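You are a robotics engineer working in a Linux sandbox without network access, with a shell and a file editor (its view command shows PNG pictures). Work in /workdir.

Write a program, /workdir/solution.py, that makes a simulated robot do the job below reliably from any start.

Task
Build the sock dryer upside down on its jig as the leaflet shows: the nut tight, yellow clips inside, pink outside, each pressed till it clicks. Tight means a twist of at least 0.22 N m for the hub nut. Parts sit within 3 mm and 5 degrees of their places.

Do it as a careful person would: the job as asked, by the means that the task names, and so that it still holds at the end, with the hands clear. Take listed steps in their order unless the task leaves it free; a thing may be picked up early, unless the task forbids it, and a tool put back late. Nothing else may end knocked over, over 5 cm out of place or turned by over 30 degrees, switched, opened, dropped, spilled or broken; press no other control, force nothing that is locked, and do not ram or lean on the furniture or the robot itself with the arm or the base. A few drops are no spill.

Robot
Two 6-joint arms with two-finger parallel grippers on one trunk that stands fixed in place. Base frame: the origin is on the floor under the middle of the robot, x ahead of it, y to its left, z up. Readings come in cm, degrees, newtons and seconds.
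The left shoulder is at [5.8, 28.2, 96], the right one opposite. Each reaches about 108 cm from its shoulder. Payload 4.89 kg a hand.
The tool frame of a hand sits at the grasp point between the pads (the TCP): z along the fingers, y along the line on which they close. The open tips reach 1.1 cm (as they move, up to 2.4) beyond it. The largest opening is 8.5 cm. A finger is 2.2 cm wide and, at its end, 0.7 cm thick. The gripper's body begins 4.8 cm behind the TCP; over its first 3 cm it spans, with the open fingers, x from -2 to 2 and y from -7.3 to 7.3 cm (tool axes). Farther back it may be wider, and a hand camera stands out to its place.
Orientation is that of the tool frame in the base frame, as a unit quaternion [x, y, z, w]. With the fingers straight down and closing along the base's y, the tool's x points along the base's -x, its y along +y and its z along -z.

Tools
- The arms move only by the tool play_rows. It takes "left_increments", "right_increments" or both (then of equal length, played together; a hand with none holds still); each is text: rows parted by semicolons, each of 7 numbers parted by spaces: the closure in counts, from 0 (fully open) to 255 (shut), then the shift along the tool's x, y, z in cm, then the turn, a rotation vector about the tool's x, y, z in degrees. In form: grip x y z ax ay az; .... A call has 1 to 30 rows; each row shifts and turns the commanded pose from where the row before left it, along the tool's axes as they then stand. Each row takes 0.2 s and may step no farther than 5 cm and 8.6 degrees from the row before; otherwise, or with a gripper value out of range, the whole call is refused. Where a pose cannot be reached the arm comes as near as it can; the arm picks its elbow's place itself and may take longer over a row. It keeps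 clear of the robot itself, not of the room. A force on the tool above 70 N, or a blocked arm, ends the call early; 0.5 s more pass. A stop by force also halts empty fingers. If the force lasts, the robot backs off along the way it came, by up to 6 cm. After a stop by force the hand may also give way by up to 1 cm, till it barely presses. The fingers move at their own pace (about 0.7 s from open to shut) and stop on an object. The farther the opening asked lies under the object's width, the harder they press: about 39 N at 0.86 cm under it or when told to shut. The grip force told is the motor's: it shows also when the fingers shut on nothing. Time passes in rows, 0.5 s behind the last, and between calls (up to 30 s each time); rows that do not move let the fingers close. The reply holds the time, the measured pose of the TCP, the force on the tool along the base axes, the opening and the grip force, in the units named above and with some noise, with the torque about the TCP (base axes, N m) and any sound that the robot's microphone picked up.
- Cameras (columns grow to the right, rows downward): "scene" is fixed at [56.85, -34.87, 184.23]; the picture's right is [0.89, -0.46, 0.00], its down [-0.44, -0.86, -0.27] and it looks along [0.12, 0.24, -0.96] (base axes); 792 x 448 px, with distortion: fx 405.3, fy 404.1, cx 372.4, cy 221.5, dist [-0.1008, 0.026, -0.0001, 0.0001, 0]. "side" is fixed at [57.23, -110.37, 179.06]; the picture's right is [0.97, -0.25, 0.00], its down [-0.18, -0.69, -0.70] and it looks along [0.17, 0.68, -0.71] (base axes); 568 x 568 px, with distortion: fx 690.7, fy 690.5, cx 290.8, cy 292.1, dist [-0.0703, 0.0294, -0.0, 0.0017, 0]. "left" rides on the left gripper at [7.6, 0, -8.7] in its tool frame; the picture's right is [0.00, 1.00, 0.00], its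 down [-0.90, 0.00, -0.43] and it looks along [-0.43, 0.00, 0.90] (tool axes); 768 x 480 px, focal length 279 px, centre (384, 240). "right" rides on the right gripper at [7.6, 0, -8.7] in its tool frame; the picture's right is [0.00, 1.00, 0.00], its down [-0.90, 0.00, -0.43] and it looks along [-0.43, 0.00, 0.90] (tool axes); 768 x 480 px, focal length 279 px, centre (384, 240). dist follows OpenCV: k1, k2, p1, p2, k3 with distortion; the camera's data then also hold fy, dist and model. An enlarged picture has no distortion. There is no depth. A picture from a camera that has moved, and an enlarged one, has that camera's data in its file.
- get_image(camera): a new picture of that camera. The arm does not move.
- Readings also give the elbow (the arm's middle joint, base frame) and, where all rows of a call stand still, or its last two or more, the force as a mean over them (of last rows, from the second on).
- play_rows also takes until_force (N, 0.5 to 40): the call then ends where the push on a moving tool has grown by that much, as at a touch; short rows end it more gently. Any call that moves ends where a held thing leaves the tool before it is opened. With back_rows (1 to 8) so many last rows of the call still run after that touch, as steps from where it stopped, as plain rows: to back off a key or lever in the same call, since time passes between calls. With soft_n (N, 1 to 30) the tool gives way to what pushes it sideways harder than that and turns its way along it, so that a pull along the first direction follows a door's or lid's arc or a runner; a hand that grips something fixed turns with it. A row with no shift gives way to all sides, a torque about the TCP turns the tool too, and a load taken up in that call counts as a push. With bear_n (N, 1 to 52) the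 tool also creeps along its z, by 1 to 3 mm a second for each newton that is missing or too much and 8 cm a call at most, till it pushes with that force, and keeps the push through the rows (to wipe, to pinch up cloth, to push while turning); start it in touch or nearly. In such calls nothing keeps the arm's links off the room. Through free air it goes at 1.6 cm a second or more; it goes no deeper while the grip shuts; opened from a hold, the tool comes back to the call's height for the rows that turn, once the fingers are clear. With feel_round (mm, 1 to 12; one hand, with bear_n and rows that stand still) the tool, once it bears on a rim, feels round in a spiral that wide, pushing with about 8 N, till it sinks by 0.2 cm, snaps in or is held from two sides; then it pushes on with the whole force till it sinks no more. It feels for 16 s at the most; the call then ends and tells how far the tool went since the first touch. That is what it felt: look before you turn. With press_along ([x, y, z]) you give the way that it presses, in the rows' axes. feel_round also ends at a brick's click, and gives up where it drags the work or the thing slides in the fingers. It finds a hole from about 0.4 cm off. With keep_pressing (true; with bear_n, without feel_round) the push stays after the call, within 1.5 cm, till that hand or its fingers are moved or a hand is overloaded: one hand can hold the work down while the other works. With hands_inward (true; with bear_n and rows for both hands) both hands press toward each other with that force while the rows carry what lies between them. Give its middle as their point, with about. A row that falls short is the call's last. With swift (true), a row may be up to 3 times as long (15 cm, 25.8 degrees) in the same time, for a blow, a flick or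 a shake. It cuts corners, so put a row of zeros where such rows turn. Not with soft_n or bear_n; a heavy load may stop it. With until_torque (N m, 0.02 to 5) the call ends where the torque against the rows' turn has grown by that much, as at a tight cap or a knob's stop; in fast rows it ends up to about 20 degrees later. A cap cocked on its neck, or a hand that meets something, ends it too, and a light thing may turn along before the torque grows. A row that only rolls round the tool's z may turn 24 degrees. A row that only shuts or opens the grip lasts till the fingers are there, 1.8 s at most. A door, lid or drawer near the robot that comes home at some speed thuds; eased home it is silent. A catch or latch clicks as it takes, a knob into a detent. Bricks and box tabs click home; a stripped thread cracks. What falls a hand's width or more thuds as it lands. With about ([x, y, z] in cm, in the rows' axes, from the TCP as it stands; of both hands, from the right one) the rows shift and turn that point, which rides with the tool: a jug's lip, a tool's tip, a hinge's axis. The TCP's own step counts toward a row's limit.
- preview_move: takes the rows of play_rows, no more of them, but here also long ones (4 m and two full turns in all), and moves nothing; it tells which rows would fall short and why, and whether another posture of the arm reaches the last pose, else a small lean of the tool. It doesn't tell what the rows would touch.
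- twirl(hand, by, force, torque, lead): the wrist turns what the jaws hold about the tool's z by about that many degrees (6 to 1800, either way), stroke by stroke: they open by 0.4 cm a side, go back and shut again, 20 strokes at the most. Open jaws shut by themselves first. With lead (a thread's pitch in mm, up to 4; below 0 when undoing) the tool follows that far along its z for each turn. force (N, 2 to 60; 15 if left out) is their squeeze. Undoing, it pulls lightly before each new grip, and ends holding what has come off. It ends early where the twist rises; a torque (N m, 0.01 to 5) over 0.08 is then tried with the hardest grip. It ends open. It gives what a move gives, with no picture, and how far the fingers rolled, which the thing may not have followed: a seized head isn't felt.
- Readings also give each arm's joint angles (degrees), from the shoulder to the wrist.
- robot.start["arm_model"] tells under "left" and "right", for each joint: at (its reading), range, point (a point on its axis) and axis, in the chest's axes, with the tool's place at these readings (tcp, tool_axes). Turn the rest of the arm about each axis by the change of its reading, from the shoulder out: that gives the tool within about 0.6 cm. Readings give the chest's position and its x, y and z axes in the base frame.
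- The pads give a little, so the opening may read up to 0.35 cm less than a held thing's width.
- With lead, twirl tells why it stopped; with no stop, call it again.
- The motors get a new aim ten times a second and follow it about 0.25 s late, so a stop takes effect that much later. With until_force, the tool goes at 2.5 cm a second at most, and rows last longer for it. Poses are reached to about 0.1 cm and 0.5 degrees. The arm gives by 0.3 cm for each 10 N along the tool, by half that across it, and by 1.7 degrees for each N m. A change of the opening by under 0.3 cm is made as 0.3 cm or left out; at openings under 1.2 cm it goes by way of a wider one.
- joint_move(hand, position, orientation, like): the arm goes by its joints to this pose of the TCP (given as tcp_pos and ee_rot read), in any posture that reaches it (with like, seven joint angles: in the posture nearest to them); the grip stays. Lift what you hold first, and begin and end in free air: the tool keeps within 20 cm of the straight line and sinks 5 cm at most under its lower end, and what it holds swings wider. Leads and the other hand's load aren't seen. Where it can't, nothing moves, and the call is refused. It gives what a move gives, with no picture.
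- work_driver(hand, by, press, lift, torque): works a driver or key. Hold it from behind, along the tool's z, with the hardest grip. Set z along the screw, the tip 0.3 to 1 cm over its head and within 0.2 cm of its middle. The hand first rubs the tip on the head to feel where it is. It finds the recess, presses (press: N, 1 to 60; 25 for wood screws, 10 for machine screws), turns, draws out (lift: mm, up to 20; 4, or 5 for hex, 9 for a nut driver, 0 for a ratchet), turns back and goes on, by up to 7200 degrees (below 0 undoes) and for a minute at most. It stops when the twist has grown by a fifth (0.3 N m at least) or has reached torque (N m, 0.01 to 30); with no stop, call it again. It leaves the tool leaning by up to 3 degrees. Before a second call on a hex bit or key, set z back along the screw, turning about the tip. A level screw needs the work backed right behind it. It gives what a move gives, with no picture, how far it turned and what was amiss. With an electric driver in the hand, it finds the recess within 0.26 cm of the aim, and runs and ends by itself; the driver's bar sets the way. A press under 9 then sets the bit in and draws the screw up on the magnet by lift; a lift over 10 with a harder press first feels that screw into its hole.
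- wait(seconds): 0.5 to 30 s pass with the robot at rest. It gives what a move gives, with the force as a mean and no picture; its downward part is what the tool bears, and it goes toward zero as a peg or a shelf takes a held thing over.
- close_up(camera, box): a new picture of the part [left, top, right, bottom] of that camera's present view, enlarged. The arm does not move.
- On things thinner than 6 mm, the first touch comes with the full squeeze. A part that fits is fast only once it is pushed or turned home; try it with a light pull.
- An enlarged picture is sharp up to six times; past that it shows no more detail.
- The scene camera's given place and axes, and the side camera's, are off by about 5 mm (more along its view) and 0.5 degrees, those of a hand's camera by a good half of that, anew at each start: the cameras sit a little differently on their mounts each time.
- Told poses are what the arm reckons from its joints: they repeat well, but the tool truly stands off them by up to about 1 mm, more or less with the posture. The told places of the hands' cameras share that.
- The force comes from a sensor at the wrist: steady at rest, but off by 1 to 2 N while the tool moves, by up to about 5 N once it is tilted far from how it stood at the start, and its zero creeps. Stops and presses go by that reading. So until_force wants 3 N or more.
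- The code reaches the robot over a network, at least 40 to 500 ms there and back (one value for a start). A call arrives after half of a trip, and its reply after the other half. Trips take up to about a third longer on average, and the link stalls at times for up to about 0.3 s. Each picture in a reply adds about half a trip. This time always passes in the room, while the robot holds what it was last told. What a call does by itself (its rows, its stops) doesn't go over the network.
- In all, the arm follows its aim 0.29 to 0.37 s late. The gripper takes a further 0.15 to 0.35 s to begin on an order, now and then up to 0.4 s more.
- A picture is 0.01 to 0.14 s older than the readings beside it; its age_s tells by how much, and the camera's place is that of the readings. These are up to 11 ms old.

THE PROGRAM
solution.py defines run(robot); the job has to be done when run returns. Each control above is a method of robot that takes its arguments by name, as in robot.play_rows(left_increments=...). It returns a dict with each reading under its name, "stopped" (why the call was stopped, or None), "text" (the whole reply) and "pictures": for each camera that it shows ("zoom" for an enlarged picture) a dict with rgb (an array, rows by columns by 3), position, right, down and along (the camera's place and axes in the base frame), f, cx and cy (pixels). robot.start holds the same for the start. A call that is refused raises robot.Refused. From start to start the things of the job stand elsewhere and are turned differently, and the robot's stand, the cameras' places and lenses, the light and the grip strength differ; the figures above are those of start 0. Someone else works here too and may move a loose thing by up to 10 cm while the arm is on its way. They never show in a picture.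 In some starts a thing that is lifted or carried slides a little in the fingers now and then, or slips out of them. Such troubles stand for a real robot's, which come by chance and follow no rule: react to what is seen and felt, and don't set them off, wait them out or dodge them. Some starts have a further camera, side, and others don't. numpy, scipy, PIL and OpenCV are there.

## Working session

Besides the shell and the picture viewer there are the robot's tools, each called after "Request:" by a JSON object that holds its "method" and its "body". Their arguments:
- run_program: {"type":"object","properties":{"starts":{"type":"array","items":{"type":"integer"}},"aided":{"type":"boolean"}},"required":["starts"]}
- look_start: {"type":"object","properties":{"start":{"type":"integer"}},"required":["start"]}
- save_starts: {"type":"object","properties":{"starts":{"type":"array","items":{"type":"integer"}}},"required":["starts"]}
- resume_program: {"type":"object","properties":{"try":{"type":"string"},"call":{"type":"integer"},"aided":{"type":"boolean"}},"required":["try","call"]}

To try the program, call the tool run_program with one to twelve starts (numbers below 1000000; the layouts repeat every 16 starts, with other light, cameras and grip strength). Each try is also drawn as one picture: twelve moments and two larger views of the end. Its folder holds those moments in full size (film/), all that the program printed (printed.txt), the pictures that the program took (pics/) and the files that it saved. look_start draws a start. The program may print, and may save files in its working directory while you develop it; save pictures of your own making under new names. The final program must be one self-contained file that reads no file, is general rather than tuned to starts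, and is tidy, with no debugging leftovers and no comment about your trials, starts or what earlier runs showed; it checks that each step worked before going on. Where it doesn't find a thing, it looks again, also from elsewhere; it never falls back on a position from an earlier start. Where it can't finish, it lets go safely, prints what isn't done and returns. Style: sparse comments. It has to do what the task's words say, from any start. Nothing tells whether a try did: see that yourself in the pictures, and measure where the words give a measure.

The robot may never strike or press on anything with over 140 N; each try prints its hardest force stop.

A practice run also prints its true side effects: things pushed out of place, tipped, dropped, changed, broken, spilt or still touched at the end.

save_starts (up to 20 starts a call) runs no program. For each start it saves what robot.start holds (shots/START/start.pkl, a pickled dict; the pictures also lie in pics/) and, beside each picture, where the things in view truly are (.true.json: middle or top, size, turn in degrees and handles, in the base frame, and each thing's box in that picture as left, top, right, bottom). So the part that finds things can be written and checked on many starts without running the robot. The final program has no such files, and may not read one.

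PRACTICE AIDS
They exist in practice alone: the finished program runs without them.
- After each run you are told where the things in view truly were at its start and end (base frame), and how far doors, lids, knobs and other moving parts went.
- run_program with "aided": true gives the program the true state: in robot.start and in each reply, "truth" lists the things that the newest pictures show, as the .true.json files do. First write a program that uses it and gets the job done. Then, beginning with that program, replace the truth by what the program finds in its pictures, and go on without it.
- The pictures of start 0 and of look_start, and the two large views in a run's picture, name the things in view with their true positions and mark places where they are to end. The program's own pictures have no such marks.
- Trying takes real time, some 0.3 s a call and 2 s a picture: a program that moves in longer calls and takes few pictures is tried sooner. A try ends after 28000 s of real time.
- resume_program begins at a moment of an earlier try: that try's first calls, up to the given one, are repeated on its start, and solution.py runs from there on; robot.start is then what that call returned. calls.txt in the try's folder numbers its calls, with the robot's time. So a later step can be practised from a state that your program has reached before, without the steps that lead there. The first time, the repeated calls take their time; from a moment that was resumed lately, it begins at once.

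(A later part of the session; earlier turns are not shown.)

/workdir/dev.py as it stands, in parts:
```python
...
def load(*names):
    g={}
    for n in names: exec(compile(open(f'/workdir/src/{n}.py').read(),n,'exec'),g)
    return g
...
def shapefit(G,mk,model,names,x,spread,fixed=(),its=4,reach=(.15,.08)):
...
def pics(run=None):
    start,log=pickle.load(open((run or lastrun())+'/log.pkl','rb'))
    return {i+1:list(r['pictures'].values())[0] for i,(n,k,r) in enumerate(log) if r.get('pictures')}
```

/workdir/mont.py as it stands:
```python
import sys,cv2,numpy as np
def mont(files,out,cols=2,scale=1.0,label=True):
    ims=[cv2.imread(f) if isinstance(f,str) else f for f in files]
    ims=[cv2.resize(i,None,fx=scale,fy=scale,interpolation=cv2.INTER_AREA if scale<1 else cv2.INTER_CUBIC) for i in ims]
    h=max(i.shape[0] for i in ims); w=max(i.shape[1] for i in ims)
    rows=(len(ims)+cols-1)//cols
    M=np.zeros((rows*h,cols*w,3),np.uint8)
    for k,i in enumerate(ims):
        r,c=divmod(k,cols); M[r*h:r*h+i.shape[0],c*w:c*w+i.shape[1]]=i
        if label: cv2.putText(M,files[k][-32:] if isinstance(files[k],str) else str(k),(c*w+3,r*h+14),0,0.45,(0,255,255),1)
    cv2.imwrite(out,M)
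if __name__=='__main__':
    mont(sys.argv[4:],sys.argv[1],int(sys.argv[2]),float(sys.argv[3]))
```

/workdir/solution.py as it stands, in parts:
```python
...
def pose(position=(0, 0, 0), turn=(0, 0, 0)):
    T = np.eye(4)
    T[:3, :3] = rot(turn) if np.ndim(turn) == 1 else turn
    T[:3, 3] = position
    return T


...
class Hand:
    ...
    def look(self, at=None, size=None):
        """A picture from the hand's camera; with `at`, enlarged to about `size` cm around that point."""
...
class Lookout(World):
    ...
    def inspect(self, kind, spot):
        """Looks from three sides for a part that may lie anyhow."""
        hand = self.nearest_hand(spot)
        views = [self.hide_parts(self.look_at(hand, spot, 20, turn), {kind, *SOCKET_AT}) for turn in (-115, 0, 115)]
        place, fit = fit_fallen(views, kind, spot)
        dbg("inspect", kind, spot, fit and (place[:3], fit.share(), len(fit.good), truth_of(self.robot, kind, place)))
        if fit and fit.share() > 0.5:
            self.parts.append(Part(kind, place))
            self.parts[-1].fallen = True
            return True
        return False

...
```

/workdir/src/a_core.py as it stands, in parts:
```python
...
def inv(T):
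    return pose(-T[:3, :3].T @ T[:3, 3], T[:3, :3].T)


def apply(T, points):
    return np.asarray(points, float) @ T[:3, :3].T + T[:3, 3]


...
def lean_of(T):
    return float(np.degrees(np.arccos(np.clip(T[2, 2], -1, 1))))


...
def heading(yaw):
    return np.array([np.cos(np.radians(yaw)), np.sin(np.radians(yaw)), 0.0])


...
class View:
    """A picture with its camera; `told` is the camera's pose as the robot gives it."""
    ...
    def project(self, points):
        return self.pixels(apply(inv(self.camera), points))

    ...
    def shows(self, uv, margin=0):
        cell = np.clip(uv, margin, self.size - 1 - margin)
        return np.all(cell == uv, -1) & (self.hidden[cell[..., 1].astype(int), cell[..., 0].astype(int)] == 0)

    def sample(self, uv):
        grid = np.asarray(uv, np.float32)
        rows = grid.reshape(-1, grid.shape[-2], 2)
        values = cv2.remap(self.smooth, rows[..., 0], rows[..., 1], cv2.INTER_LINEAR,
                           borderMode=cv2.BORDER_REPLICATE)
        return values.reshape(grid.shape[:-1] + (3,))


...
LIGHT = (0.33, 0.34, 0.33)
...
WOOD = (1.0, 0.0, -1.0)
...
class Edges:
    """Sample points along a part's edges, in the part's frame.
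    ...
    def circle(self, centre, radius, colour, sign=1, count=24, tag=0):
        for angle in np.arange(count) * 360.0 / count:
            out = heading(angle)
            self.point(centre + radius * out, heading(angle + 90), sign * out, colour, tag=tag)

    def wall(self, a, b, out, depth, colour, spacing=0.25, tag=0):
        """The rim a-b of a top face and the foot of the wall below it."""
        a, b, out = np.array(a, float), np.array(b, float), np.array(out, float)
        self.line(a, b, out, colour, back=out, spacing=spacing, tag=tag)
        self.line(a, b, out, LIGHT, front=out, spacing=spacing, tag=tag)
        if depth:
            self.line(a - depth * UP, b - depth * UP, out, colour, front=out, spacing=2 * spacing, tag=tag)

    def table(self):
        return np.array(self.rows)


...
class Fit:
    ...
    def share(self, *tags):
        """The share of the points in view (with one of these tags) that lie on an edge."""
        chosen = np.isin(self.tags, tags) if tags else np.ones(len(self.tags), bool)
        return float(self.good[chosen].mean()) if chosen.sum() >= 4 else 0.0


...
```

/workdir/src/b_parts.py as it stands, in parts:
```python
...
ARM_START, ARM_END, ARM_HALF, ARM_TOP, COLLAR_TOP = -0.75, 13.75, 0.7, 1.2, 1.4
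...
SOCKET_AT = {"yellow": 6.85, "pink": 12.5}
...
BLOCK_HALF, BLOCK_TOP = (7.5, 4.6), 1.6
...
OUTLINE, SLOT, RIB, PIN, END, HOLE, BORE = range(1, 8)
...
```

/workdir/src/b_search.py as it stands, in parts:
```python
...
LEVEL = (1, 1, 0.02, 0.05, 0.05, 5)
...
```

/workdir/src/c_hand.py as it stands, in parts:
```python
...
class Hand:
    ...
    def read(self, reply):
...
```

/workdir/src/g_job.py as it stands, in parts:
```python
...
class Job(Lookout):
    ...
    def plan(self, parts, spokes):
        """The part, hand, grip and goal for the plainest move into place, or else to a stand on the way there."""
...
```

View /workdir/v/a.png

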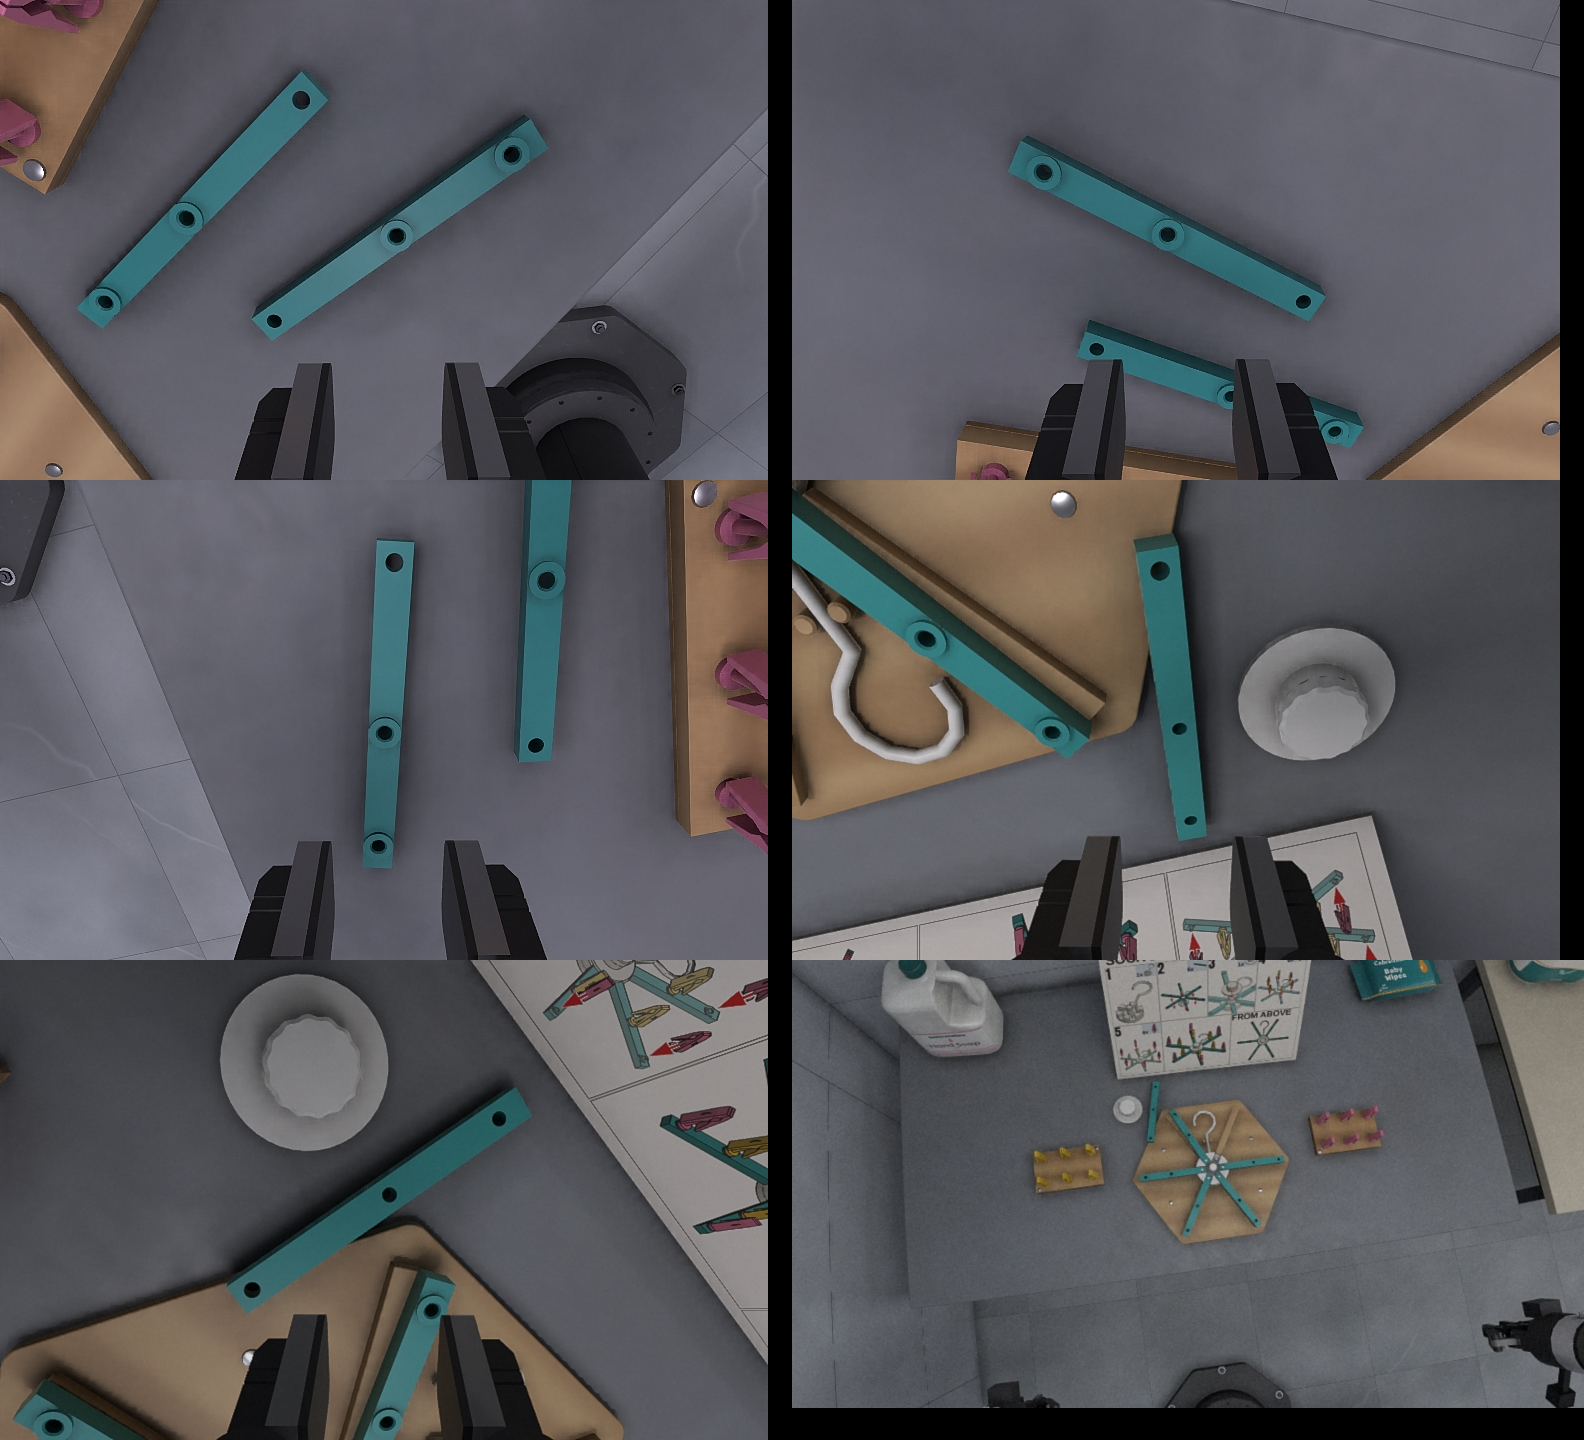

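```bash
cd /workdir; cat > ins.py <<'F'
import sys,re
for d in sys.argv[1:]:
    print('==',d); held=base=None; L=open(d+'/log.txt').read().split('\n'); i=0
    while i<len(L):
        l=L[i]
        if l.startswith('held'): held=l
        if l.startswith('plan'): plan=l
        if l.startswith(('base','jig')): base=l
        if l.startswith('off') and base:
            offs=[];st=[]
            while i<len(L) and L[i].startswith(('off','stir','   #')):
                if L[i].startswith('off'): offs.append(L[i][4:])
                if L[i].startswith('stir'): st.append(L[i][5:])
                i+=1
            if len(st)>=int(__import__('os').environ.get('N',0)): print(held.split()[1][:3],plan.split()[3][0],plan.split()[-1],re.sub(r'\s+',' ',held[held.find(']')+1:]).replace('T:est-true',''),'|',re.sub(r'\s+',' ',base)[:60],'|',re.sub(r'\s+',' ',offs[-1]),len(st),re.sub(r'\s+',' ',st[-1]) if st else '')
            base=None
            continue
        i+=1
F
N=0 python3 ins.py runs/026_start0; N=2 python3 ins.py runs/026_start{3,5,6}
```

```text
== runs/026_start0
arm r -150)  0.722 158  [ 0. -0.04 0.11] yaw 0.2 tilt 0.7/0 | jig [ 0.011 -0.011 0.012 0.044 0.038 0.024] [1.0, 0.72, 0.8, | [ 0.075 -0.006 1.071] 2 0.13 [-0.017 -0.049 0.043]
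arm r -90)  0.753 158  [ 0.07 -0.04 -0.02] yaw 0.3 tilt 0.7/0 | jig [ 0.105 -0.016 -0. -0. 0.046 -0.224] [0.28, 0.41, 0.8, 0 | [-0.019 0.059 0.06 ] 0 
arm r -30)  0.854 199  [0.1 0.15 0.08] yaw 0.2 tilt 0.6/1 | jig [ 0.05 0.001 0.017 -0.006 -0.006 -0.048] [0.99, 0.29, 0. | [0.06 0.045 0.092] 0 
arm l 90)  0.965 171  [-0.08 -0.04 0.06] yaw -0.1 tilt 0.2/0 | jig [ 0.106 -0.027 0.006 -0.002 0.019 0.237] [0.0, 0.53, 0.8 | [ 0.015 -0.006 1.125] 1 0.07 [ 0.038 -0.011 -0.005]
arm l 150)  0.866 224  [-0.14 -0.02 0.05] yaw 0.6 tilt 0.2/0 | jig [ 0.021 0.026 0.007 -0.016 0.006 -0.025] [0.93, 0.03, 0. | [ 0.036 0.011 -0.024] 0 
arm r 30)  0.67 270  [0.06 0.07 0.04] yaw -0.4 tilt 1.0/1 | jig [ 0.044 0.01 0.016 0.006 -0.022 0.185] [1.0, 0.15, 0.71, | [-0.079 0.03 0.51 ] 3 0.2 [0.012 0.14 0.265]
yel l 30)  0.929 28  [-0.09 0. -0.09] yaw -0.5 tilt 0.6/1 | base [-0.018 -0.081 0.003 0. -0.002 0.452] [0.86, 0.0, 1.0]  | [ 0.083 -0.061 0.8 ] 1 0.07 [ 0.037 -0.01 0.069]
yel l -30)  0.97 33  [-0.09 -0.05 -0.09] yaw 0.0 tilt 0.2/0 | base [-0.015 -0.037 0.003 0. 0. 0.88 ] [0.86, 0.0, 1.0] 181 | [ 0.087 -0.015 0.029] 0 
yel l 90)  0.862 29  [-0.09 0.02 -0.03] yaw -0.4 tilt 0.2/1 | base [-0.107 -0.022 0.003 -0. -0.001 1.039] [0.86, 0.0, 1.0] | [0.066 0.007 0.749] 1 0.07 [-0.02 -0.046 0.099]
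yel l -90)  1.0 32  [-0.15 -0.04 0.03] yaw 0.4 tilt 0.2/1 | base [ 0.077 0.035 0.004 0. -0.001 1.418] [0.89, 0.0, 0.94]  | [0.05 0.065 0.798] 1 0.07 [-0.096 0.021 0.098]
yel l 150)  1.0 31  [-0.19 0.04 -0.01] yaw 0.2 tilt 0.7/1 | base [-0.136 0.087 0.013 -0. -0.011 1.237] [1.0, 1.0, 0.81]  | [0.044 0.008 0.097] 0 
yel l None)  0.897 29  [-0.08 -0.01 -0.07] yaw 0.7 tilt 0.7/1 | base [-0.244 0.016 -0.005 -0. 0.002 0.441] [0.61, 0.0, 0.0]  | [-0.021 0.029 -0.023] 0 
yel l -150)  1.0 30  [-0.16 -0.03 0.07] yaw -0.1 tilt 0.6/0 | base [ 0.02 0.078 0.001 -0. 0.001 1.259] [0.89, 0.0, 0.85] 1 | [0.14 0.076 0.834] 4 0.3 [-0.041 -0.039 0.935]
yel l -150)  1.0 30  [-0.07 0.07 0.02] yaw 0.1 tilt 0.4/1 | base [ 0.056 -0.048 0. -0. 0.001 -0.149] [0.89, 0.0, 1.0] 16 | [ 0.051 -0.001 0.996] 4 0.3 [ 0.013 -0.017 0.886]
yel l -150)  1.0 27  [-0.19 0. -0.06] yaw 0.6 tilt 0.1/0 | base [-0.036 0.096 0. -0.001 0. 0.776] [0.9, 0.0, 0.85] 203 | [ 0.005 -0.048 0.809] 1 0.07 [0.012 0.052 0.298]
pin r 30)  1.0 28  [11.4 33.34 3.45] yaw -60.3 tilt 0.7/0 | base [-0.085 0.023 -0. -0. 0.002 0.669] [1.0, 0.0, 0.93] 119 | [-0.037 0.023 0.795] 1 0.07 [ 0.095 -0.091 0.174]
pin r -30)  1.0 30  [0.09 0.09 0. ] yaw 0.0 tilt 0.5/0 | base [ 0.001 0.057 0.003 -0. -0.002 -0.522] [0.99, 0.0, 0.92 | [-0.032 0.016 0.843] 2 0.13 [-0.003 -0.023 0.132]
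pin r -90)  1.0 30  [0.07 0.05 0.05] yaw -0.3 tilt 0.9/1 | base [-0.051 0.02 0.001 -0. -0.001 -2.424] [0.78, 0.0, 0.8]  | [-0.002 0.017 0.822] 2 0.13 [ 0.08 -0.042 0.142]
pin r 90)  0.968 31  [-12.55 22.27 1.93] yaw -59.5 tilt 0.7/0 | base [-0.039 -0.022 0.001 -0. 0.001 1.399] [0.96, 1.0, 0.81] | [ 0.021 -0.03 0.994] 2 0.13 [ 0.127 -0.029 0.134]
pin r -150)  1.0 31  [ 0.08 0.08 -0.01] yaw 0.6 tilt 0.8/0 | base [-0.071 0.028 0.001 -0. 0.001 -0.49 ] [0.94, 0.0, 1.0]  | [-0.031 -0.076 0.863] 2 0.13 [ 0.018 -0.044 0.144]
pin r 150)  1.0 30  [-0.14 14.73 2. ] yaw -59.5 tilt 0.6/0 | base [ 0.005 -0.051 0.002 0. -0.001 0.459] [0.92, 0.0, 0.86] | [ 0.03 -0.025 0.936] 2 0.13 [ 0.011 -0.041 0.166]
== runs/026_start3
yel l -150)  1.0 28  [0. 0.02 0.09] yaw 0.6 tilt 0.5/1 | base [ 0.026 0.021 0.001 -0. 0.001 0.804] [0.88, 0.0, 1.0] 1 | [ 0.053 -0.007 0.941] 2 0.13 [ 0.07 -0.042 0.16 ]
pin r 150)  1.0 32  [-0.06 0.08 0.02] yaw -0.4 tilt 0.5/0 | base [ 0.079 -0.223 0.002 0. -0.001 -0.43 ] [0.96, 0.0, 1.0] | [ 0.037 -0.039 0.837] 2 0.13 [ 0.029 -0.005 0.177]
== runs/026_start5
arm r 150)  0.85 214  [0.09 0.03 0.05] yaw -0.1 tilt 0.1/0 | jig [ 0.11 0.021 -0.006 -0.089 0.015 0.181] [0.97, 0.1, 0.86 | [0.046 0.035 1.138] 2 0.13 [-0.127 0.109 0.271]
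pin r None)  0.962 26  [-0.01 0.12 -0.08] yaw -0.3 tilt 1.5/1 | base [ 0.109 0.024 -0.008 -0.004 -0.006 0.252] [0.58, 0.0, 0 | [ 0.031 -0.007 0.881] 2 0.13 [-0.003 0.016 0.112]
pin r -90)  1.0 25  [-12.71 -7.58 2.02] yaw -59.5 tilt 0.9/0 | base [ 0.062 0.084 0.003 -0. -0.001 -0.3 ] [1.0, 0.0, 0.91]  | [ 0.002 -0.06 0.916] 2 0.13 [0.016 0.038 0.157]
== runs/026_start6
yel l -90)  0.778 27  [-0.01 0.03 0.01] yaw 0.2 tilt 0.3/0 | base [-0.122 0.058 0.012 -0. -0.011 0.183] [0.94, 0.0, 1.0]  | [-0.02 0.048 0.619] 4 0.3 [-0.048 0.184 0.398]
yel l -150)  1.0 25  [-0.06 -0.03 0.07] yaw 0.3 tilt 0.5/1 | base [-0.009 -0.113 0.006 0. -0.003 -0.235] [0.88, 0.0, 1.0] | [0.086 0.047 0.907] 2 0.13 [ 0.06 -0.01 0.166]
pin r 150)  1.0 27  [0.08 0.06 0.03] yaw 0.7 tilt 1.1/1 | base [-0.043 0.092 0.003 -0. -0.002 1.4 ] [0.99, 0.0, 0.93]  | [ 0.026 -0.003 0.891] 2 0.13 [0.011 0.013 0.141]
```

```bash
cd /workdir; n=$(grep -n "^stir 0.3" runs/026_start0/log.txt | head -1 | cut -d: -f1); sed -n "$((n-32)),$((n+50))p" runs/026_start0/log.txt | cut -c1-150
```

```text
   #387 play_ l t 889.2 [78.35, 15.41, 84.15] F [2.9, 1.4, 0.3] M [-0.13, 0.32, 0.1] w 2.75 0.2  
   #388 close_up left
measure yellow [-0.133 -0.025 -0.006  0.089 -0.009 -0.177] 1.0 86 T:est-true [-0.18 -0.02 -0.01] yaw -0.1 tilt 0.1/0
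checkpoint 388
plan yellow 2.133 left (array([0. , 0. , 5.8]), array([-0.985,  0.   , -0.174]), array([ 0.174,  0.   , -0.985]), array([ 70.134, -13.48 ,  76.003]), 
   #389 play_ l t 896.4 [79.97, 16.91, 85.18] F [0.3, -1.1, 0.5] M [0.16, 0.1, 0.04] w 2.75 0.1  
   #390 close_up left
measure yellow [-0.017 -0.011 -0.009  0.513 -0.422  0.355] 1.0 74 T:est-true [-0.19 -0.03 -0.02] yaw 0.2 tilt 0.7/0
   #391 play_ l t 897.9 [79.85, 17.0, 84.76] F [-0.1, -0.8, 0.8] M [0.11, 0.04, 0.02] w 2.75 0.0  
   #392 play_ l t 900.5 [79.79, 16.93, 80.36] F [0.4, -0.4, 0.6] M [0.05, 0.07, 0.03] w 2.75 0.0 {'until_force': 5} 
   #393 close_up left
measure yellow [ 0.01  -0.008  0.011 -0.169  0.235  0.113] 1.0 77 T:est-true [-0.18 -0.04 -0.01] yaw 0.3 tilt 0.5/0
   #394 play_ l t 902.7 [79.78, 16.93, 80.36] F [0.2, -0.1, 0.6] M [0.01, 0.05, 0.02] w 1.2 38.9  
   #395 play_ l t 904.0 [79.76, 16.94, 81.83] F [0.0, -0.9, -0.3] M [0.15, 0.03, -0.02] w 1.2 38.4  
   #396 play_ l t 911.0 [70.28, -13.46, 91.88] F [-1.3, -1.5, 0.2] M [0.24, -0.16, 0.0] w 1.2 38.3  
   #397 play_ l t 912.5 [70.24, -13.53, 83.86] F [-1.2, -1.9, 0.7] M [0.3, -0.14, -0.02] w 1.2 38.6  
   #398 get_image left
   #399 close_up left
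held yellow [ 0.019 -0.012  0.008 -0.195 -0.139 -0.047] 1.0 30 T:est-true [-0.16 -0.03  0.07] yaw -0.1 tilt 0.6/0
base [ 0.02   0.078  0.001 -0.     0.001  1.259] [0.89, 0.0, 0.85] 186
   #400 play_ l t 914.4 [70.43, -13.59, 83.22] F [-1.4, -2.0, 0.3] M [0.33, -0.19, -0.02] w 1.2 38.4  
   #401 play_ l t 915.8 [70.23, -13.72, 83.0] F [-1.5, -1.6, 0.1] M [0.25, -0.2, -0.01] w 1.2 38.6  
off [-0.031 -0.027  1.234]
   #402 play_ l t 917.6 [70.39, -13.62, 82.6] F [-0.4, -1.8, 1.0] M [0.36, -0.22, 0.01] w 1.2 38.7 {'until_force': 6} ["stopped in row 6 (left hand): 
off [0.14  0.076 0.834]
   #403 play_ l t 921.5 [70.31, -13.64, 82.64] F [2.4, 1.4, 4.2] M [0.48, -0.34, -0.01] w 1.2 39.2 {'bear_n': 4, 'press_along': [0.173, 0.003, 0.985]}
stir 0.07 [0.077 0.037 0.874]
   #404 play_ l t 925.4 [70.3, -13.68, 82.64] F [3.7, 0.1, 5.5] M [0.44, -0.5, -0.02] w 1.2 39.1 {'bear_n': 4, 'press_along': [0.172, -0.002, 0.985]} 
stir 0.13 [0.027 0.017 0.874]
   #405 play_ l t 929.3 [70.3, -13.71, 82.67] F [2.9, -1.2, 2.9] M [0.33, -0.42, 0.0] w 1.2 39.2 {'bear_n': 4, 'press_along': [0.176, 0.005, 0.984]} 
stir 0.2 [ 0.026 -0.058  0.904]
   #406 play_ l t 933.1 [70.25, -13.71, 82.7] F [2.6, -2.3, 5.6] M [0.3, -0.37, -0.01] w 1.2 39.1 {'bear_n': 4, 'press_along': [0.18, -0.002, 0.984]} 
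stir 0.3 [-0.041 -0.039  0.935]
   #407 play_ l t 934.3 [70.1, -13.73, 83.44] F [-1.6, -2.2, -0.2] M [0.36, -0.17, -0.05] w 1.2 38.8  
   #408 play_ l t 936.0 [70.21, -13.47, 83.75] F [-1.4, -2.5, 0.1] M [0.39, -0.2, -0.06] w 1.2 39.0  
   #409 get_image left
   #410 close_up left
held yellow [-0.003  0.004  0.001 -0.067  0.073 -0.   ] 1.0 30 T:est-true [-0.07  0.07  0.02] yaw 0.1 tilt 0.4/1
base [ 0.056 -0.048  0.    -0.     0.001 -0.149] [0.89, 0.0, 1.0] 169
   #411 play_ l t 938.0 [70.25, -13.4, 83.31] F [-1.2, -2.0, 1.0] M [0.35, -0.18, -0.03] w 1.2 38.9  
   #412 play_ l t 939.3 [70.11, -13.42, 83.02] F [-1.3, -2.2, 0.8] M [0.35, -0.18, -0.01] w 1.2 38.6  
off [ 0.061 -0.001  1.256]
   #413 play_ l t 941.0 [70.1, -13.42, 82.76] F [-1.4, -1.9, 1.3] M [0.3, -0.18, 0.02] w 1.2 38.9 {'until_force': 6} ["stopped in row 5 (left hand): t
off [ 0.051 -0.001  0.996]
   #414 play_ l t 944.9 [70.1, -13.46, 82.76] F [-1.5, -1.8, 3.4] M [0.29, -0.17, 0.0] w 1.2 39.1 {'bear_n': 4, 'press_along': [0.175, -0.006, 0.985]}
stir 0.07 [-0.03  -0.003  0.996]
   #415 play_ l t 948.8 [70.09, -13.42, 82.76] F [-0.8, -2.9, 3.5] M [0.25, -0.15, -0.01] w 1.2 38.9 {'bear_n': 4, 'press_along': [0.183, 0.007, 0.983
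stir 0.13 [0.005 0.002 0.996]
   #416 play_ l t 952.7 [70.13, -13.42, 82.76] F [-0.4, -2.6, 3.5] M [0.28, -0.17, 0.0] w 1.2 38.7 {'bear_n': 4, 'press_along': [0.18, -0.002, 0.984]}
stir 0.2 [0.005 0.016 0.996]
   #417 play_ l t 956.6 [70.07, -13.47, 82.65] F [-0.9, -2.3, 2.8] M [0.3, -0.25, 0.0] w 1.2 38.4 {'bear_n': 4, 'press_along': [0.184, 0.003, 0.983]} 
stir 0.3 [ 0.013 -0.017  0.886]
   #418 play_ l t 957.7 [70.05, -13.45, 83.54] F [-0.9, -2.3, 0.3] M [0.36, -0.12, -0.04] w 1.2 39.1  
   #419 play_ l t 959.0 [70.14, -13.49, 83.72] F [-1.5, -1.6, 0.2] M [0.25, -0.2, -0.02] w 1.2 38.7  
   #420 get_image left
   #421 close_up left
held yellow [ 0.062 -0.002  0.064  0.017 -0.212  0.04 ] 1.0 27 T:est-true [-0.19  0.   -0.06] yaw 0.6 tilt 0.1/0
base [-0.036  0.096  0.    -0.001  0.     0.776] [0.9, 0.0, 0.85] 203
   #422 play_ l t 960.9 [70.54, -13.47, 83.18] F [-1.5, -1.4, 0.6] M [0.23, -0.21, -0.01] w 1.2 38.9  
   #423 play_ l t 962.2 [70.35, -13.62, 83.01] F [-1.3, -2.0, 0.3] M [0.31, -0.15, -0.01] w 1.2 38.3  
off [-0.015 -0.048  1.309]
   #424 play_ l t 964.2 [70.37, -13.62, 82.51] F [-0.9, -2.1, 0.5] M [0.31, -0.18, -0.01] w 1.2 39.0 {'until_force': 6} ["stopped in row 6 (left hand)
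off [ 0.005 -0.048  0.809]
   #425 play_ l t 968.1 [70.33, -13.56, 82.0] F [0.4, -1.6, 1.1] M [0.28, -0.31, 0.0] w 1.2 39.0 {'bear_n': 4, 'press_along': [0.179, 0.001, 0.984]} 
stir 0.07 [0.012 0.052 0.298]
   #426 play_ l t 969.5 [70.37, -13.58, 81.76] F [-1.9, -1.1, 7.5] M [0.33, -0.18, -0.01] w 1.2 39.2  
   #427 play_ l t 970.7 [70.36, -13.55, 81.65] F [-1.2, -0.4, 17.3] M [0.35, -0.05, -0.04] w 1.2 38.9  ['heard: snap']
pressed [ 0.1  1.6 17. ] 0.35 heard: snap
   #428 play_ l t 972.0 [70.35, -13.53, 81.65] F [2.1, -2.5, 3.0] M [0.23, -0.21, -0.07] w 1.2 38.4  
   #429 play_ l t 973.7 [70.28, -13.5, 81.61] F [-1.1, -1.9, 0.6] M [0.3, -0.14, -0.02] w 2.75 0.1  
   #430 play_ l t 975.6 [70.32, -13.52, 86.44] F [-1.2, -2.1, -0.1] M [0.3, -0.15, -0.05] w 2.75 0.0  
checkpoint 430
plan pink 3.821 right (array([0. , 0. , 5.8]), array([-0.985,  0.   , -0.174]), array([ 0.174,  0.   , -0.985]), array([91.129, -1.627, 76.01 ]), 30)
   #431 play_ l t 982.6 [41.12, 35.83, 104.1] F [-0.9, -1.7, 0.2] M [0.26, -0.11, 0.01] w 2.75 0.1  
   #432 play_ l t 983.9 [39.93, 37.85, 104.12] F [-0.3, -1.1, 0.2] M [0.17, -0.03, -0.02] w 2.75 0.0  
   #433 play_ r t 988.8 [85.55, -35.09, 85.29] F [-0.1, -0.1, 1.4] M [0.0, -0.04, 0.0] w 2.75 0.0  
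   #434 close_up right
measure pink [ 0.164  0.216  0.01   0.337 -0.01  -0.231] 1.0 77 T:est-true [5.68 0.06 0.01] yaw -0.1 tilt 0.3/0
   #435 play_ r t 990.3 [85.5, -34.96, 84.78] F [0.0, -0.1, 1.3] M [-0.01, -0.02, 0.0] w 2.75 0.0  
   #436 play_ r t 992.9 [85.63, -34.91, 80.35] F [-0.1, 0.3, 1.2] M [-0.06, -0.03, 0.0] w 2.75 0.0 {'until_force': 5} 
   #437 close_up right
measure pink [ 0.002 -0.002  0.005 -0.33   0.081 -0.043] 0.987 75 T:est-true [5.68 0.06 0.02] yaw -0.1 tilt 0.1/0
   #438 play_ r t 995.0 [85.63, -34.91, 80.35] F [0.0, 0.3, 1.1] M [-0.05, -0.03, 0.02] w 1.2 38.9  
```

```bash
cd /workdir; cat > rp.py <<'F'
"""replay(run, patch): runs a try's own solution.py on its logged replies"""
import pickle, os, sys
class Done(BaseException): pass
class Replay:
    class Refused(Exception): pass
    def __init__(s, run, upto=None):
        s.start, s.log = pickle.load(open(run + '/log.pkl', 'rb')); s.n = 0; s.upto = upto or len(s.log)
    def __getattr__(s, name):
        def g(**k):
            if s.n >= s.upto: raise Done()
            n, kk, r = s.log[s.n]; s.n += 1
            assert n == name, (s.n, n, name)
            if 'truth' in r: s.truth = r['truth']
            return r
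        return g
def replay(run, patch=None, upto=None):
    run = os.path.abspath(run); here = os.getcwd(); os.makedirs('/tmp/rp', exist_ok=True); os.chdir('/tmp/rp')
    G = {}; exec(compile(open(run + '/solution.py').read(), 'sol', 'exec'), G)
    G['checkpoint'] = lambda job: None
    robot = Replay(run, upto)
    if patch: patch(G, robot)
    try: G['main'](robot)
    except Done: pass
    os.chdir(here)
    return G
F
cat > col1.py <<'F'
from rp import *
import numpy as np
out=[]
for run,upto in (('026_start6',300),('026_start0',190),('026_start3',190),('026_start5',190)):
    def patch(G,robot):
        L=G['Lookout']; last=[]
        H=G['Hand']; look=H.look
        def look2(s,*a,**k):
            v=look(s,*a,**k); last.append(v); return v
        H.look=look2
        def rec(tag,part,n):
            if part.kind=='arm':
                out.append((run,robot.n,tag,part.pose.copy(),G['truth_of'](robot,'arm',part.pose),[dict(v.__dict__,rgb=v.rgb.astype('u1'),smooth=None) for v in last[-n:]]))
        lo,me,ins=L.locate,L.measure,L.inspect
        def lo2(s,part): lo(s,part); rec('locate',part,1)
        def me2(s,h,part,*a): me(s,h,part,*a); rec('measure',part,1)
        def in2(s,k,spot):
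            r=ins(s,k,spot)
            if r: rec('inspect',s.parts[-1],3)
            return r
        L.locate,L.measure,L.inspect=lo2,me2,in2
    replay('runs/'+run,patch,upto)
pickle.dump(out,open('/tmp/col.pkl','wb')); print(len(out))
F
time python3 col1.py
```

```text
Trouble: the right hand was stopped on its way.
Trouble: the left hand was stopped on its way.
Trouble: no free place for the arm.
Trouble: the hub nut isn't where it was.
112
real	0m40.251s
user	0m37.253s
sys	0m3.150s
```

```bash
cd /workdir; cat > col2.py <<'F'
from dev import *
G=load('a_core','b_parts','b_search','c_hand','d_room'); globals().update(G)
D=pickle.load(open('/tmp/col.pkl','rb'))
FLIP=pose((0,0,ARM_TOP),(180,0,0))
def mk(d):
    v=View.__new__(View); v.__dict__.update(d); v.rgb=v.rgb.astype('f4'); v.smooth=cv2.GaussianBlur(v.rgb,(0,0),0.8); return v
def ripple(view,place,x):
    out=[]
    for side in (0,180):
        pts=np.array([[ (x,0,ARM_TOP+0.05)+r*heading(side+a) for a in (-20,-10,0,10,20)] for r in np.arange(0.55,1.1,0.04)])
        uv=view.project(apply(place,pts))
        if not view.shows(uv,2).all(): continue
        p=np.log(view.sample(uv)[...,1:].mean((1,2))+5); k=np.arange(len(p))
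        out.append(np.ptp(p-np.polyval(np.polyfit(k,p,1),k)))
    return out
for run,n,tag,T,tr,vs in D:
    if 45<lean_of(T)<135: continue
    if lean_of(T)>90: T=T@FLIP
    true=float(tr.split('/')[-1]) if '/' in tr else -1
    vs=[mk(d) for d in vs]
    r=[q for v in vs for x in SOCKET_AT.values() for q in ripple(v,T,x)]
    c=[q for v in vs for x in (3,9.7) for q in ripple(v,T,x)]
    if tag!='measure' or true>90 or (r and np.median(r)<0.12): print(run[-1],n,tag,'true',true,'med %.3f'%np.median(r) if r else '',np.round(r,2),'ctl %.3f'%np.median(c) if c else '')
F
python3 col2.py
```

```text
6 22 locate true 0.0 med 0.135 [0.12 0.15 0.06 0.34] ctl 0.004
6 27 measure true 0.0 med 0.117 [0.14 0.09 0.02 0.71] ctl 0.009
6 42 locate true 0.0 med 0.150 [0.15 0.15 0.1  0.23] ctl 0.003
6 63 inspect true 0.0 med 0.129 [0.2  0.09 0.12 0.14 0.14 0.12 0.07 0.16 0.08 0.48 0.02 0.68] ctl 0.004
6 113 locate true 180.0 med 0.003 [0.   0.   0.01 0.  ] ctl 0.003
6 115 measure true 180.0 med 0.005 [0.01 0.01 0.   0.  ] ctl 0.006
6 118 measure true 180.0 med 0.004 [0.01 0.  ] ctl 0.009
6 131 measure true 180.0 med 0.006 [0.01 0.01 0.01 0.  ] ctl 0.004
6 133 locate true 0.0 med 0.134 [0.11 0.16 0.09 0.3 ] ctl 0.004
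6 153 locate true 0.0 med 0.146 [0.19 0.11 0.12 0.18] ctl 0.004
6 173 locate true 0.0 med 0.151 [0.2  0.07 0.11 0.19] ctl 0.005
6 192 locate true 0.0 med 0.153 [0.17 0.14 0.1  0.2 ] ctl 0.005
6 213 inspect true 171.0 med 0.007 [0.01 0.01 0.01 0.01 0.01 0.01 0.01 0.   0.01 0.   0.01 0.01] ctl 0.006
6 217 measure true 171.0 med 0.015 [0.01 0.01 0.02 0.03] ctl 0.008
6 220 measure true 171.0 med 0.053 [0.01 0.01 0.1  0.1 ] ctl 0.007
6 272 inspect true 10.0 med 0.136 [0.09 0.19 0.05 0.38 0.19 0.09 0.08 0.14 0.03 0.47 0.73] ctl 0.005
0 22 locate true 0.0 med 0.081 [0.07 0.09 0.05 0.17] ctl 0.008
0 43 locate true 0.0 med 0.112 [0.1  0.12 0.08 0.23] ctl 0.008
0 62 locate true 0.0 med 0.104 [0.08 0.13 0.08 0.17] ctl 0.010
0 82 locate true 0.0 med 0.126 [0.14 0.11 0.11 0.21] ctl 0.007
0 102 locate true 0.0 med 0.143 [0.2  0.07 0.16 0.13] ctl 0.007
0 121 locate true 0.0 med 0.132 [0.1  0.17 0.06 0.31] ctl 0.008
3 22 locate true 0.0 med 0.104 [0.12 0.06 0.09 0.14] ctl 0.015
3 42 locate true 0.0 med 0.110 [0.14 0.09 0.07 0.13] ctl 0.010
3 61 locate true 0.0 med 0.159 [0.03 0.34 0.03 0.29] ctl 0.008
3 80 measure true 0.0 med 0.104 [0.1  0.1  0.28] ctl 0.013
3 83 locate true 0.0 med 0.123 [0.06 0.18 0.05 0.27] ctl 0.010
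3 103 locate true 0.0 med 0.138 [0.08 0.19 0.05 0.22] ctl 0.009
3 122 locate true 0.0 med 0.142 [0.2  0.1  0.11 0.17] ctl 0.005
5 22 locate true 0.0 med 0.112 [0.12 0.1  0.08 0.24] ctl 0.004
5 42 locate true 0.0 med 0.137 [0.16 0.11 0.07 0.17] ctl 0.004
5 61 locate true 0.0 med 0.178 [0.03 0.42 0.04 0.32] ctl 0.004
5 63 measure true 0.0 med 0.119 [0.01 0.22 0.05 0.19] ctl 0.004
5 84 locate true 0.0 med 0.136 [0.17 0.09 0.11 0.16] ctl 0.003
5 103 locate true 0.0 med 0.114 [0.05 0.18 0.03 0.29] ctl 0.003
5 122 locate true 0.0 med 0.122 [0.05 0.19 0.04 0.32] ctl 0.003
```

```bash
cd /workdir; grep -n -B4 "^base \[-0.244" runs/026_start0/log.txt | cut -c1-100; grep -n -A3 "^inspect yellow" runs/026_start0/log.txt | cut -c1-160;grep -n -A2 "^inspect pink" runs/026_start5/log.txt | cut -c1-160; python3 - <<'F'
from dev import *
from mont import mont
P=pics('runs/026_start0')
ks=[k for k in P if 350<k<390]
print(ks)
mont([np.ascontiguousarray(P[k]['rgb'][...,::-1]) for k in ks[1:4]+ks[-4:-1]],'v/a.png',2,.9,label=False)
F
```

```text
580-   #380 play_ l t 879.3 [78.38, 15.66, 81.68] F [2.6, 1.4, 0.7] M [-0.18, 0.32, 0.06] w 1.2 39.1
581-   #381 get_image left
582-   #382 close_up left
583-held yellow [-0.022 -0.005  0.023  0.005  0.64  -0.015] 0.897 29 T:est-true [-0.08 -0.01 -0.07] 
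584:base [-0.244  0.016 -0.005 -0.     0.002  0.441] [0.61, 0.0, 0.0] 176
549:inspect yellow [87.907 13.801 75.5  ] (array([[-0.108, -0.567,  0.816, 86.375],
550-       [-0.09 ,  0.823,  0.56 , 12.395],
551-       [-0.99 , -0.014, -0.14 , 75.307]]), 0.777262180974478, 431, 'T:est-true [-0.15 -0.    0.03] yaw 6.0 tilt 98.0/97')
552-   #359 play_ l t 831.8 [40.02, 37.91, 104.07] F [-0.2, -1.7, 0.2] M [0.29, 0.0, -0.02] w 2.39 0.0  
670:inspect pink [ 89.102 -26.014  75.5  ] (array([[ -0.112,  -0.496,   0.861,  86.264],
671-       [ -0.061,   0.869,   0.492, -27.614],
672-       [ -0.992,   0.003,  -0.127,  75.357]]), 0.8545034642032333, 433, 'T:est-true [ 0.09 -0.04  0.12] yaw -1.4 tilt 97.3/97')
[352, 354, 356, 358, 360, 362, 365, 374, 377, 381, 382, 388]
```

View /workdir/v/a.png

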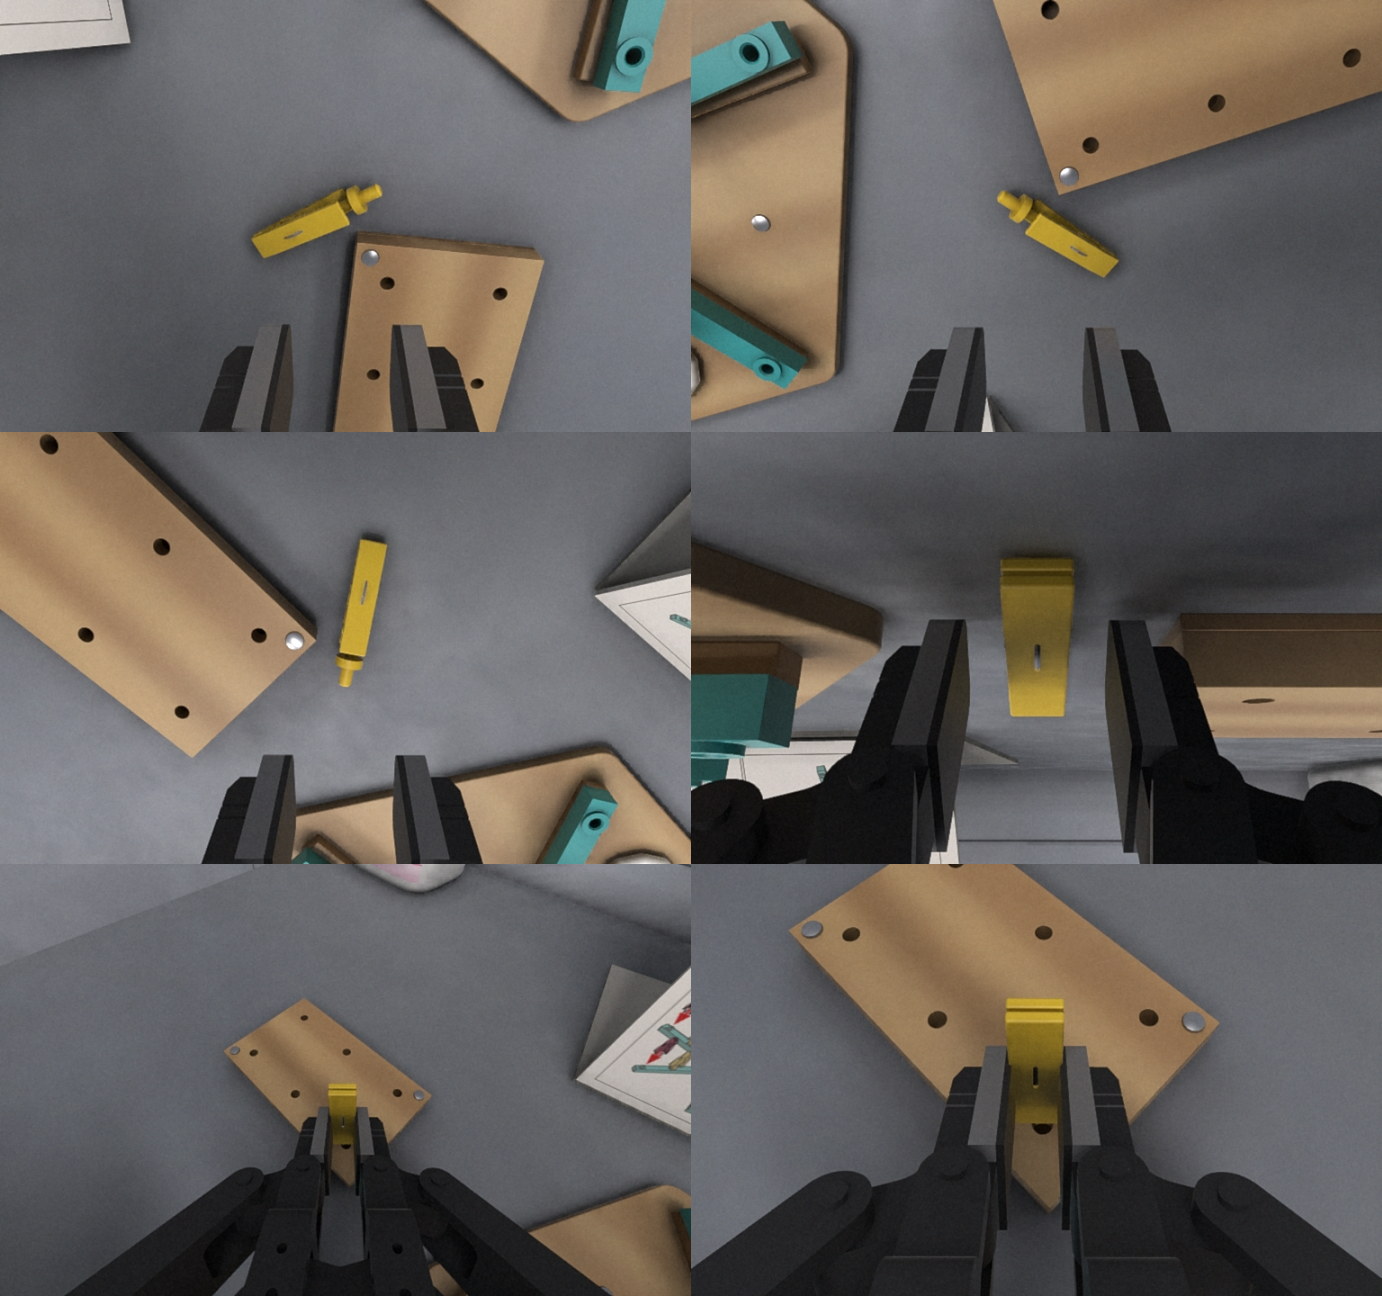

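```bash
cd /workdir; cat > bl1.py <<'F'
from rp import *
from dev import *
keep={}
def patch(G,robot):
    H=G['Hand']; look=H.look
    def look2(s,*a,**k):
        v=look(s,*a,**k); keep[robot.n]=v; return v
    H.look=look2
    L=G['Lookout']; ff=L.find_fixtures
    def f2(s): keep['job']=s; ff(s)
    L.find_fixtures=f2
G=replay('runs/026_start0',patch,389); globals().update({k:v for k,v in G.items() if k not in('pickle',)})
job=keep['job']; B=job.blocks[int(job.blocks[1][1,3]>0)]
def model(r,hx,hy,bx,by):
    e=Edges(); x,y=bx,by
    for sign in (1,-1):
        e.wall((-x, sign * y, BLOCK_TOP), (x, sign * y, BLOCK_TOP), (0, sign, 0), BLOCK_TOP, WOOD, 0.5, OUTLINE)
        e.wall((sign * x, -y, BLOCK_TOP), (sign * x, y, BLOCK_TOP), (sign, 0, 0), BLOCK_TOP, WOOD, 0.5, OUTLINE)
    for i in (-1,0,1):
        for k in (-1,1): e.circle(np.array([i*hx,k*hy,BLOCK_TOP]),r,LIGHT,sign=-1,count=16,tag=BORE)
    return e.table()
for ks in ((354,356,358),(381,382)):
    vs=[keep[k] for k in ks]
    mk=lambda E:[(v,E,lambda x,v=v:inv(v.camera)@B@pose(x[:3],x[3:])) for v in vs]
    x,n,f=shapefit(G,mk,model,dict(r=.33,hx=5.5,hy=2.8,bx=7.5,by=4.6),np.zeros(6),LEVEL,its=5,reach=(.5,.3,.15,.08))
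    print(x.round(3),n,f.share(OUTLINE),f.share(BORE))
pickle.dump({k:dict(v.__dict__) for k,v in keep.items() if k in (354,356,358,362,365,381,382)},open('/tmp/clipv.pkl','wb'))
F
python3 bl1.py
```

```text
Trouble: the left hand was stopped on its way.
[-0.279  0.164  0.04   0.049  0.058  0.469] {'r': 0.344, 'hx': 5.496, 'hy': 2.803, 'bx': 7.503, 'by': 4.51} 0.8894472361809045 1.0
[-0.247  0.119 -0.001  0.019  0.015  0.453] {'r': 0.343, 'hx': 5.502, 'hy': 2.797, 'bx': 7.498, 'by': 4.496} 0.903954802259887 1.0
```

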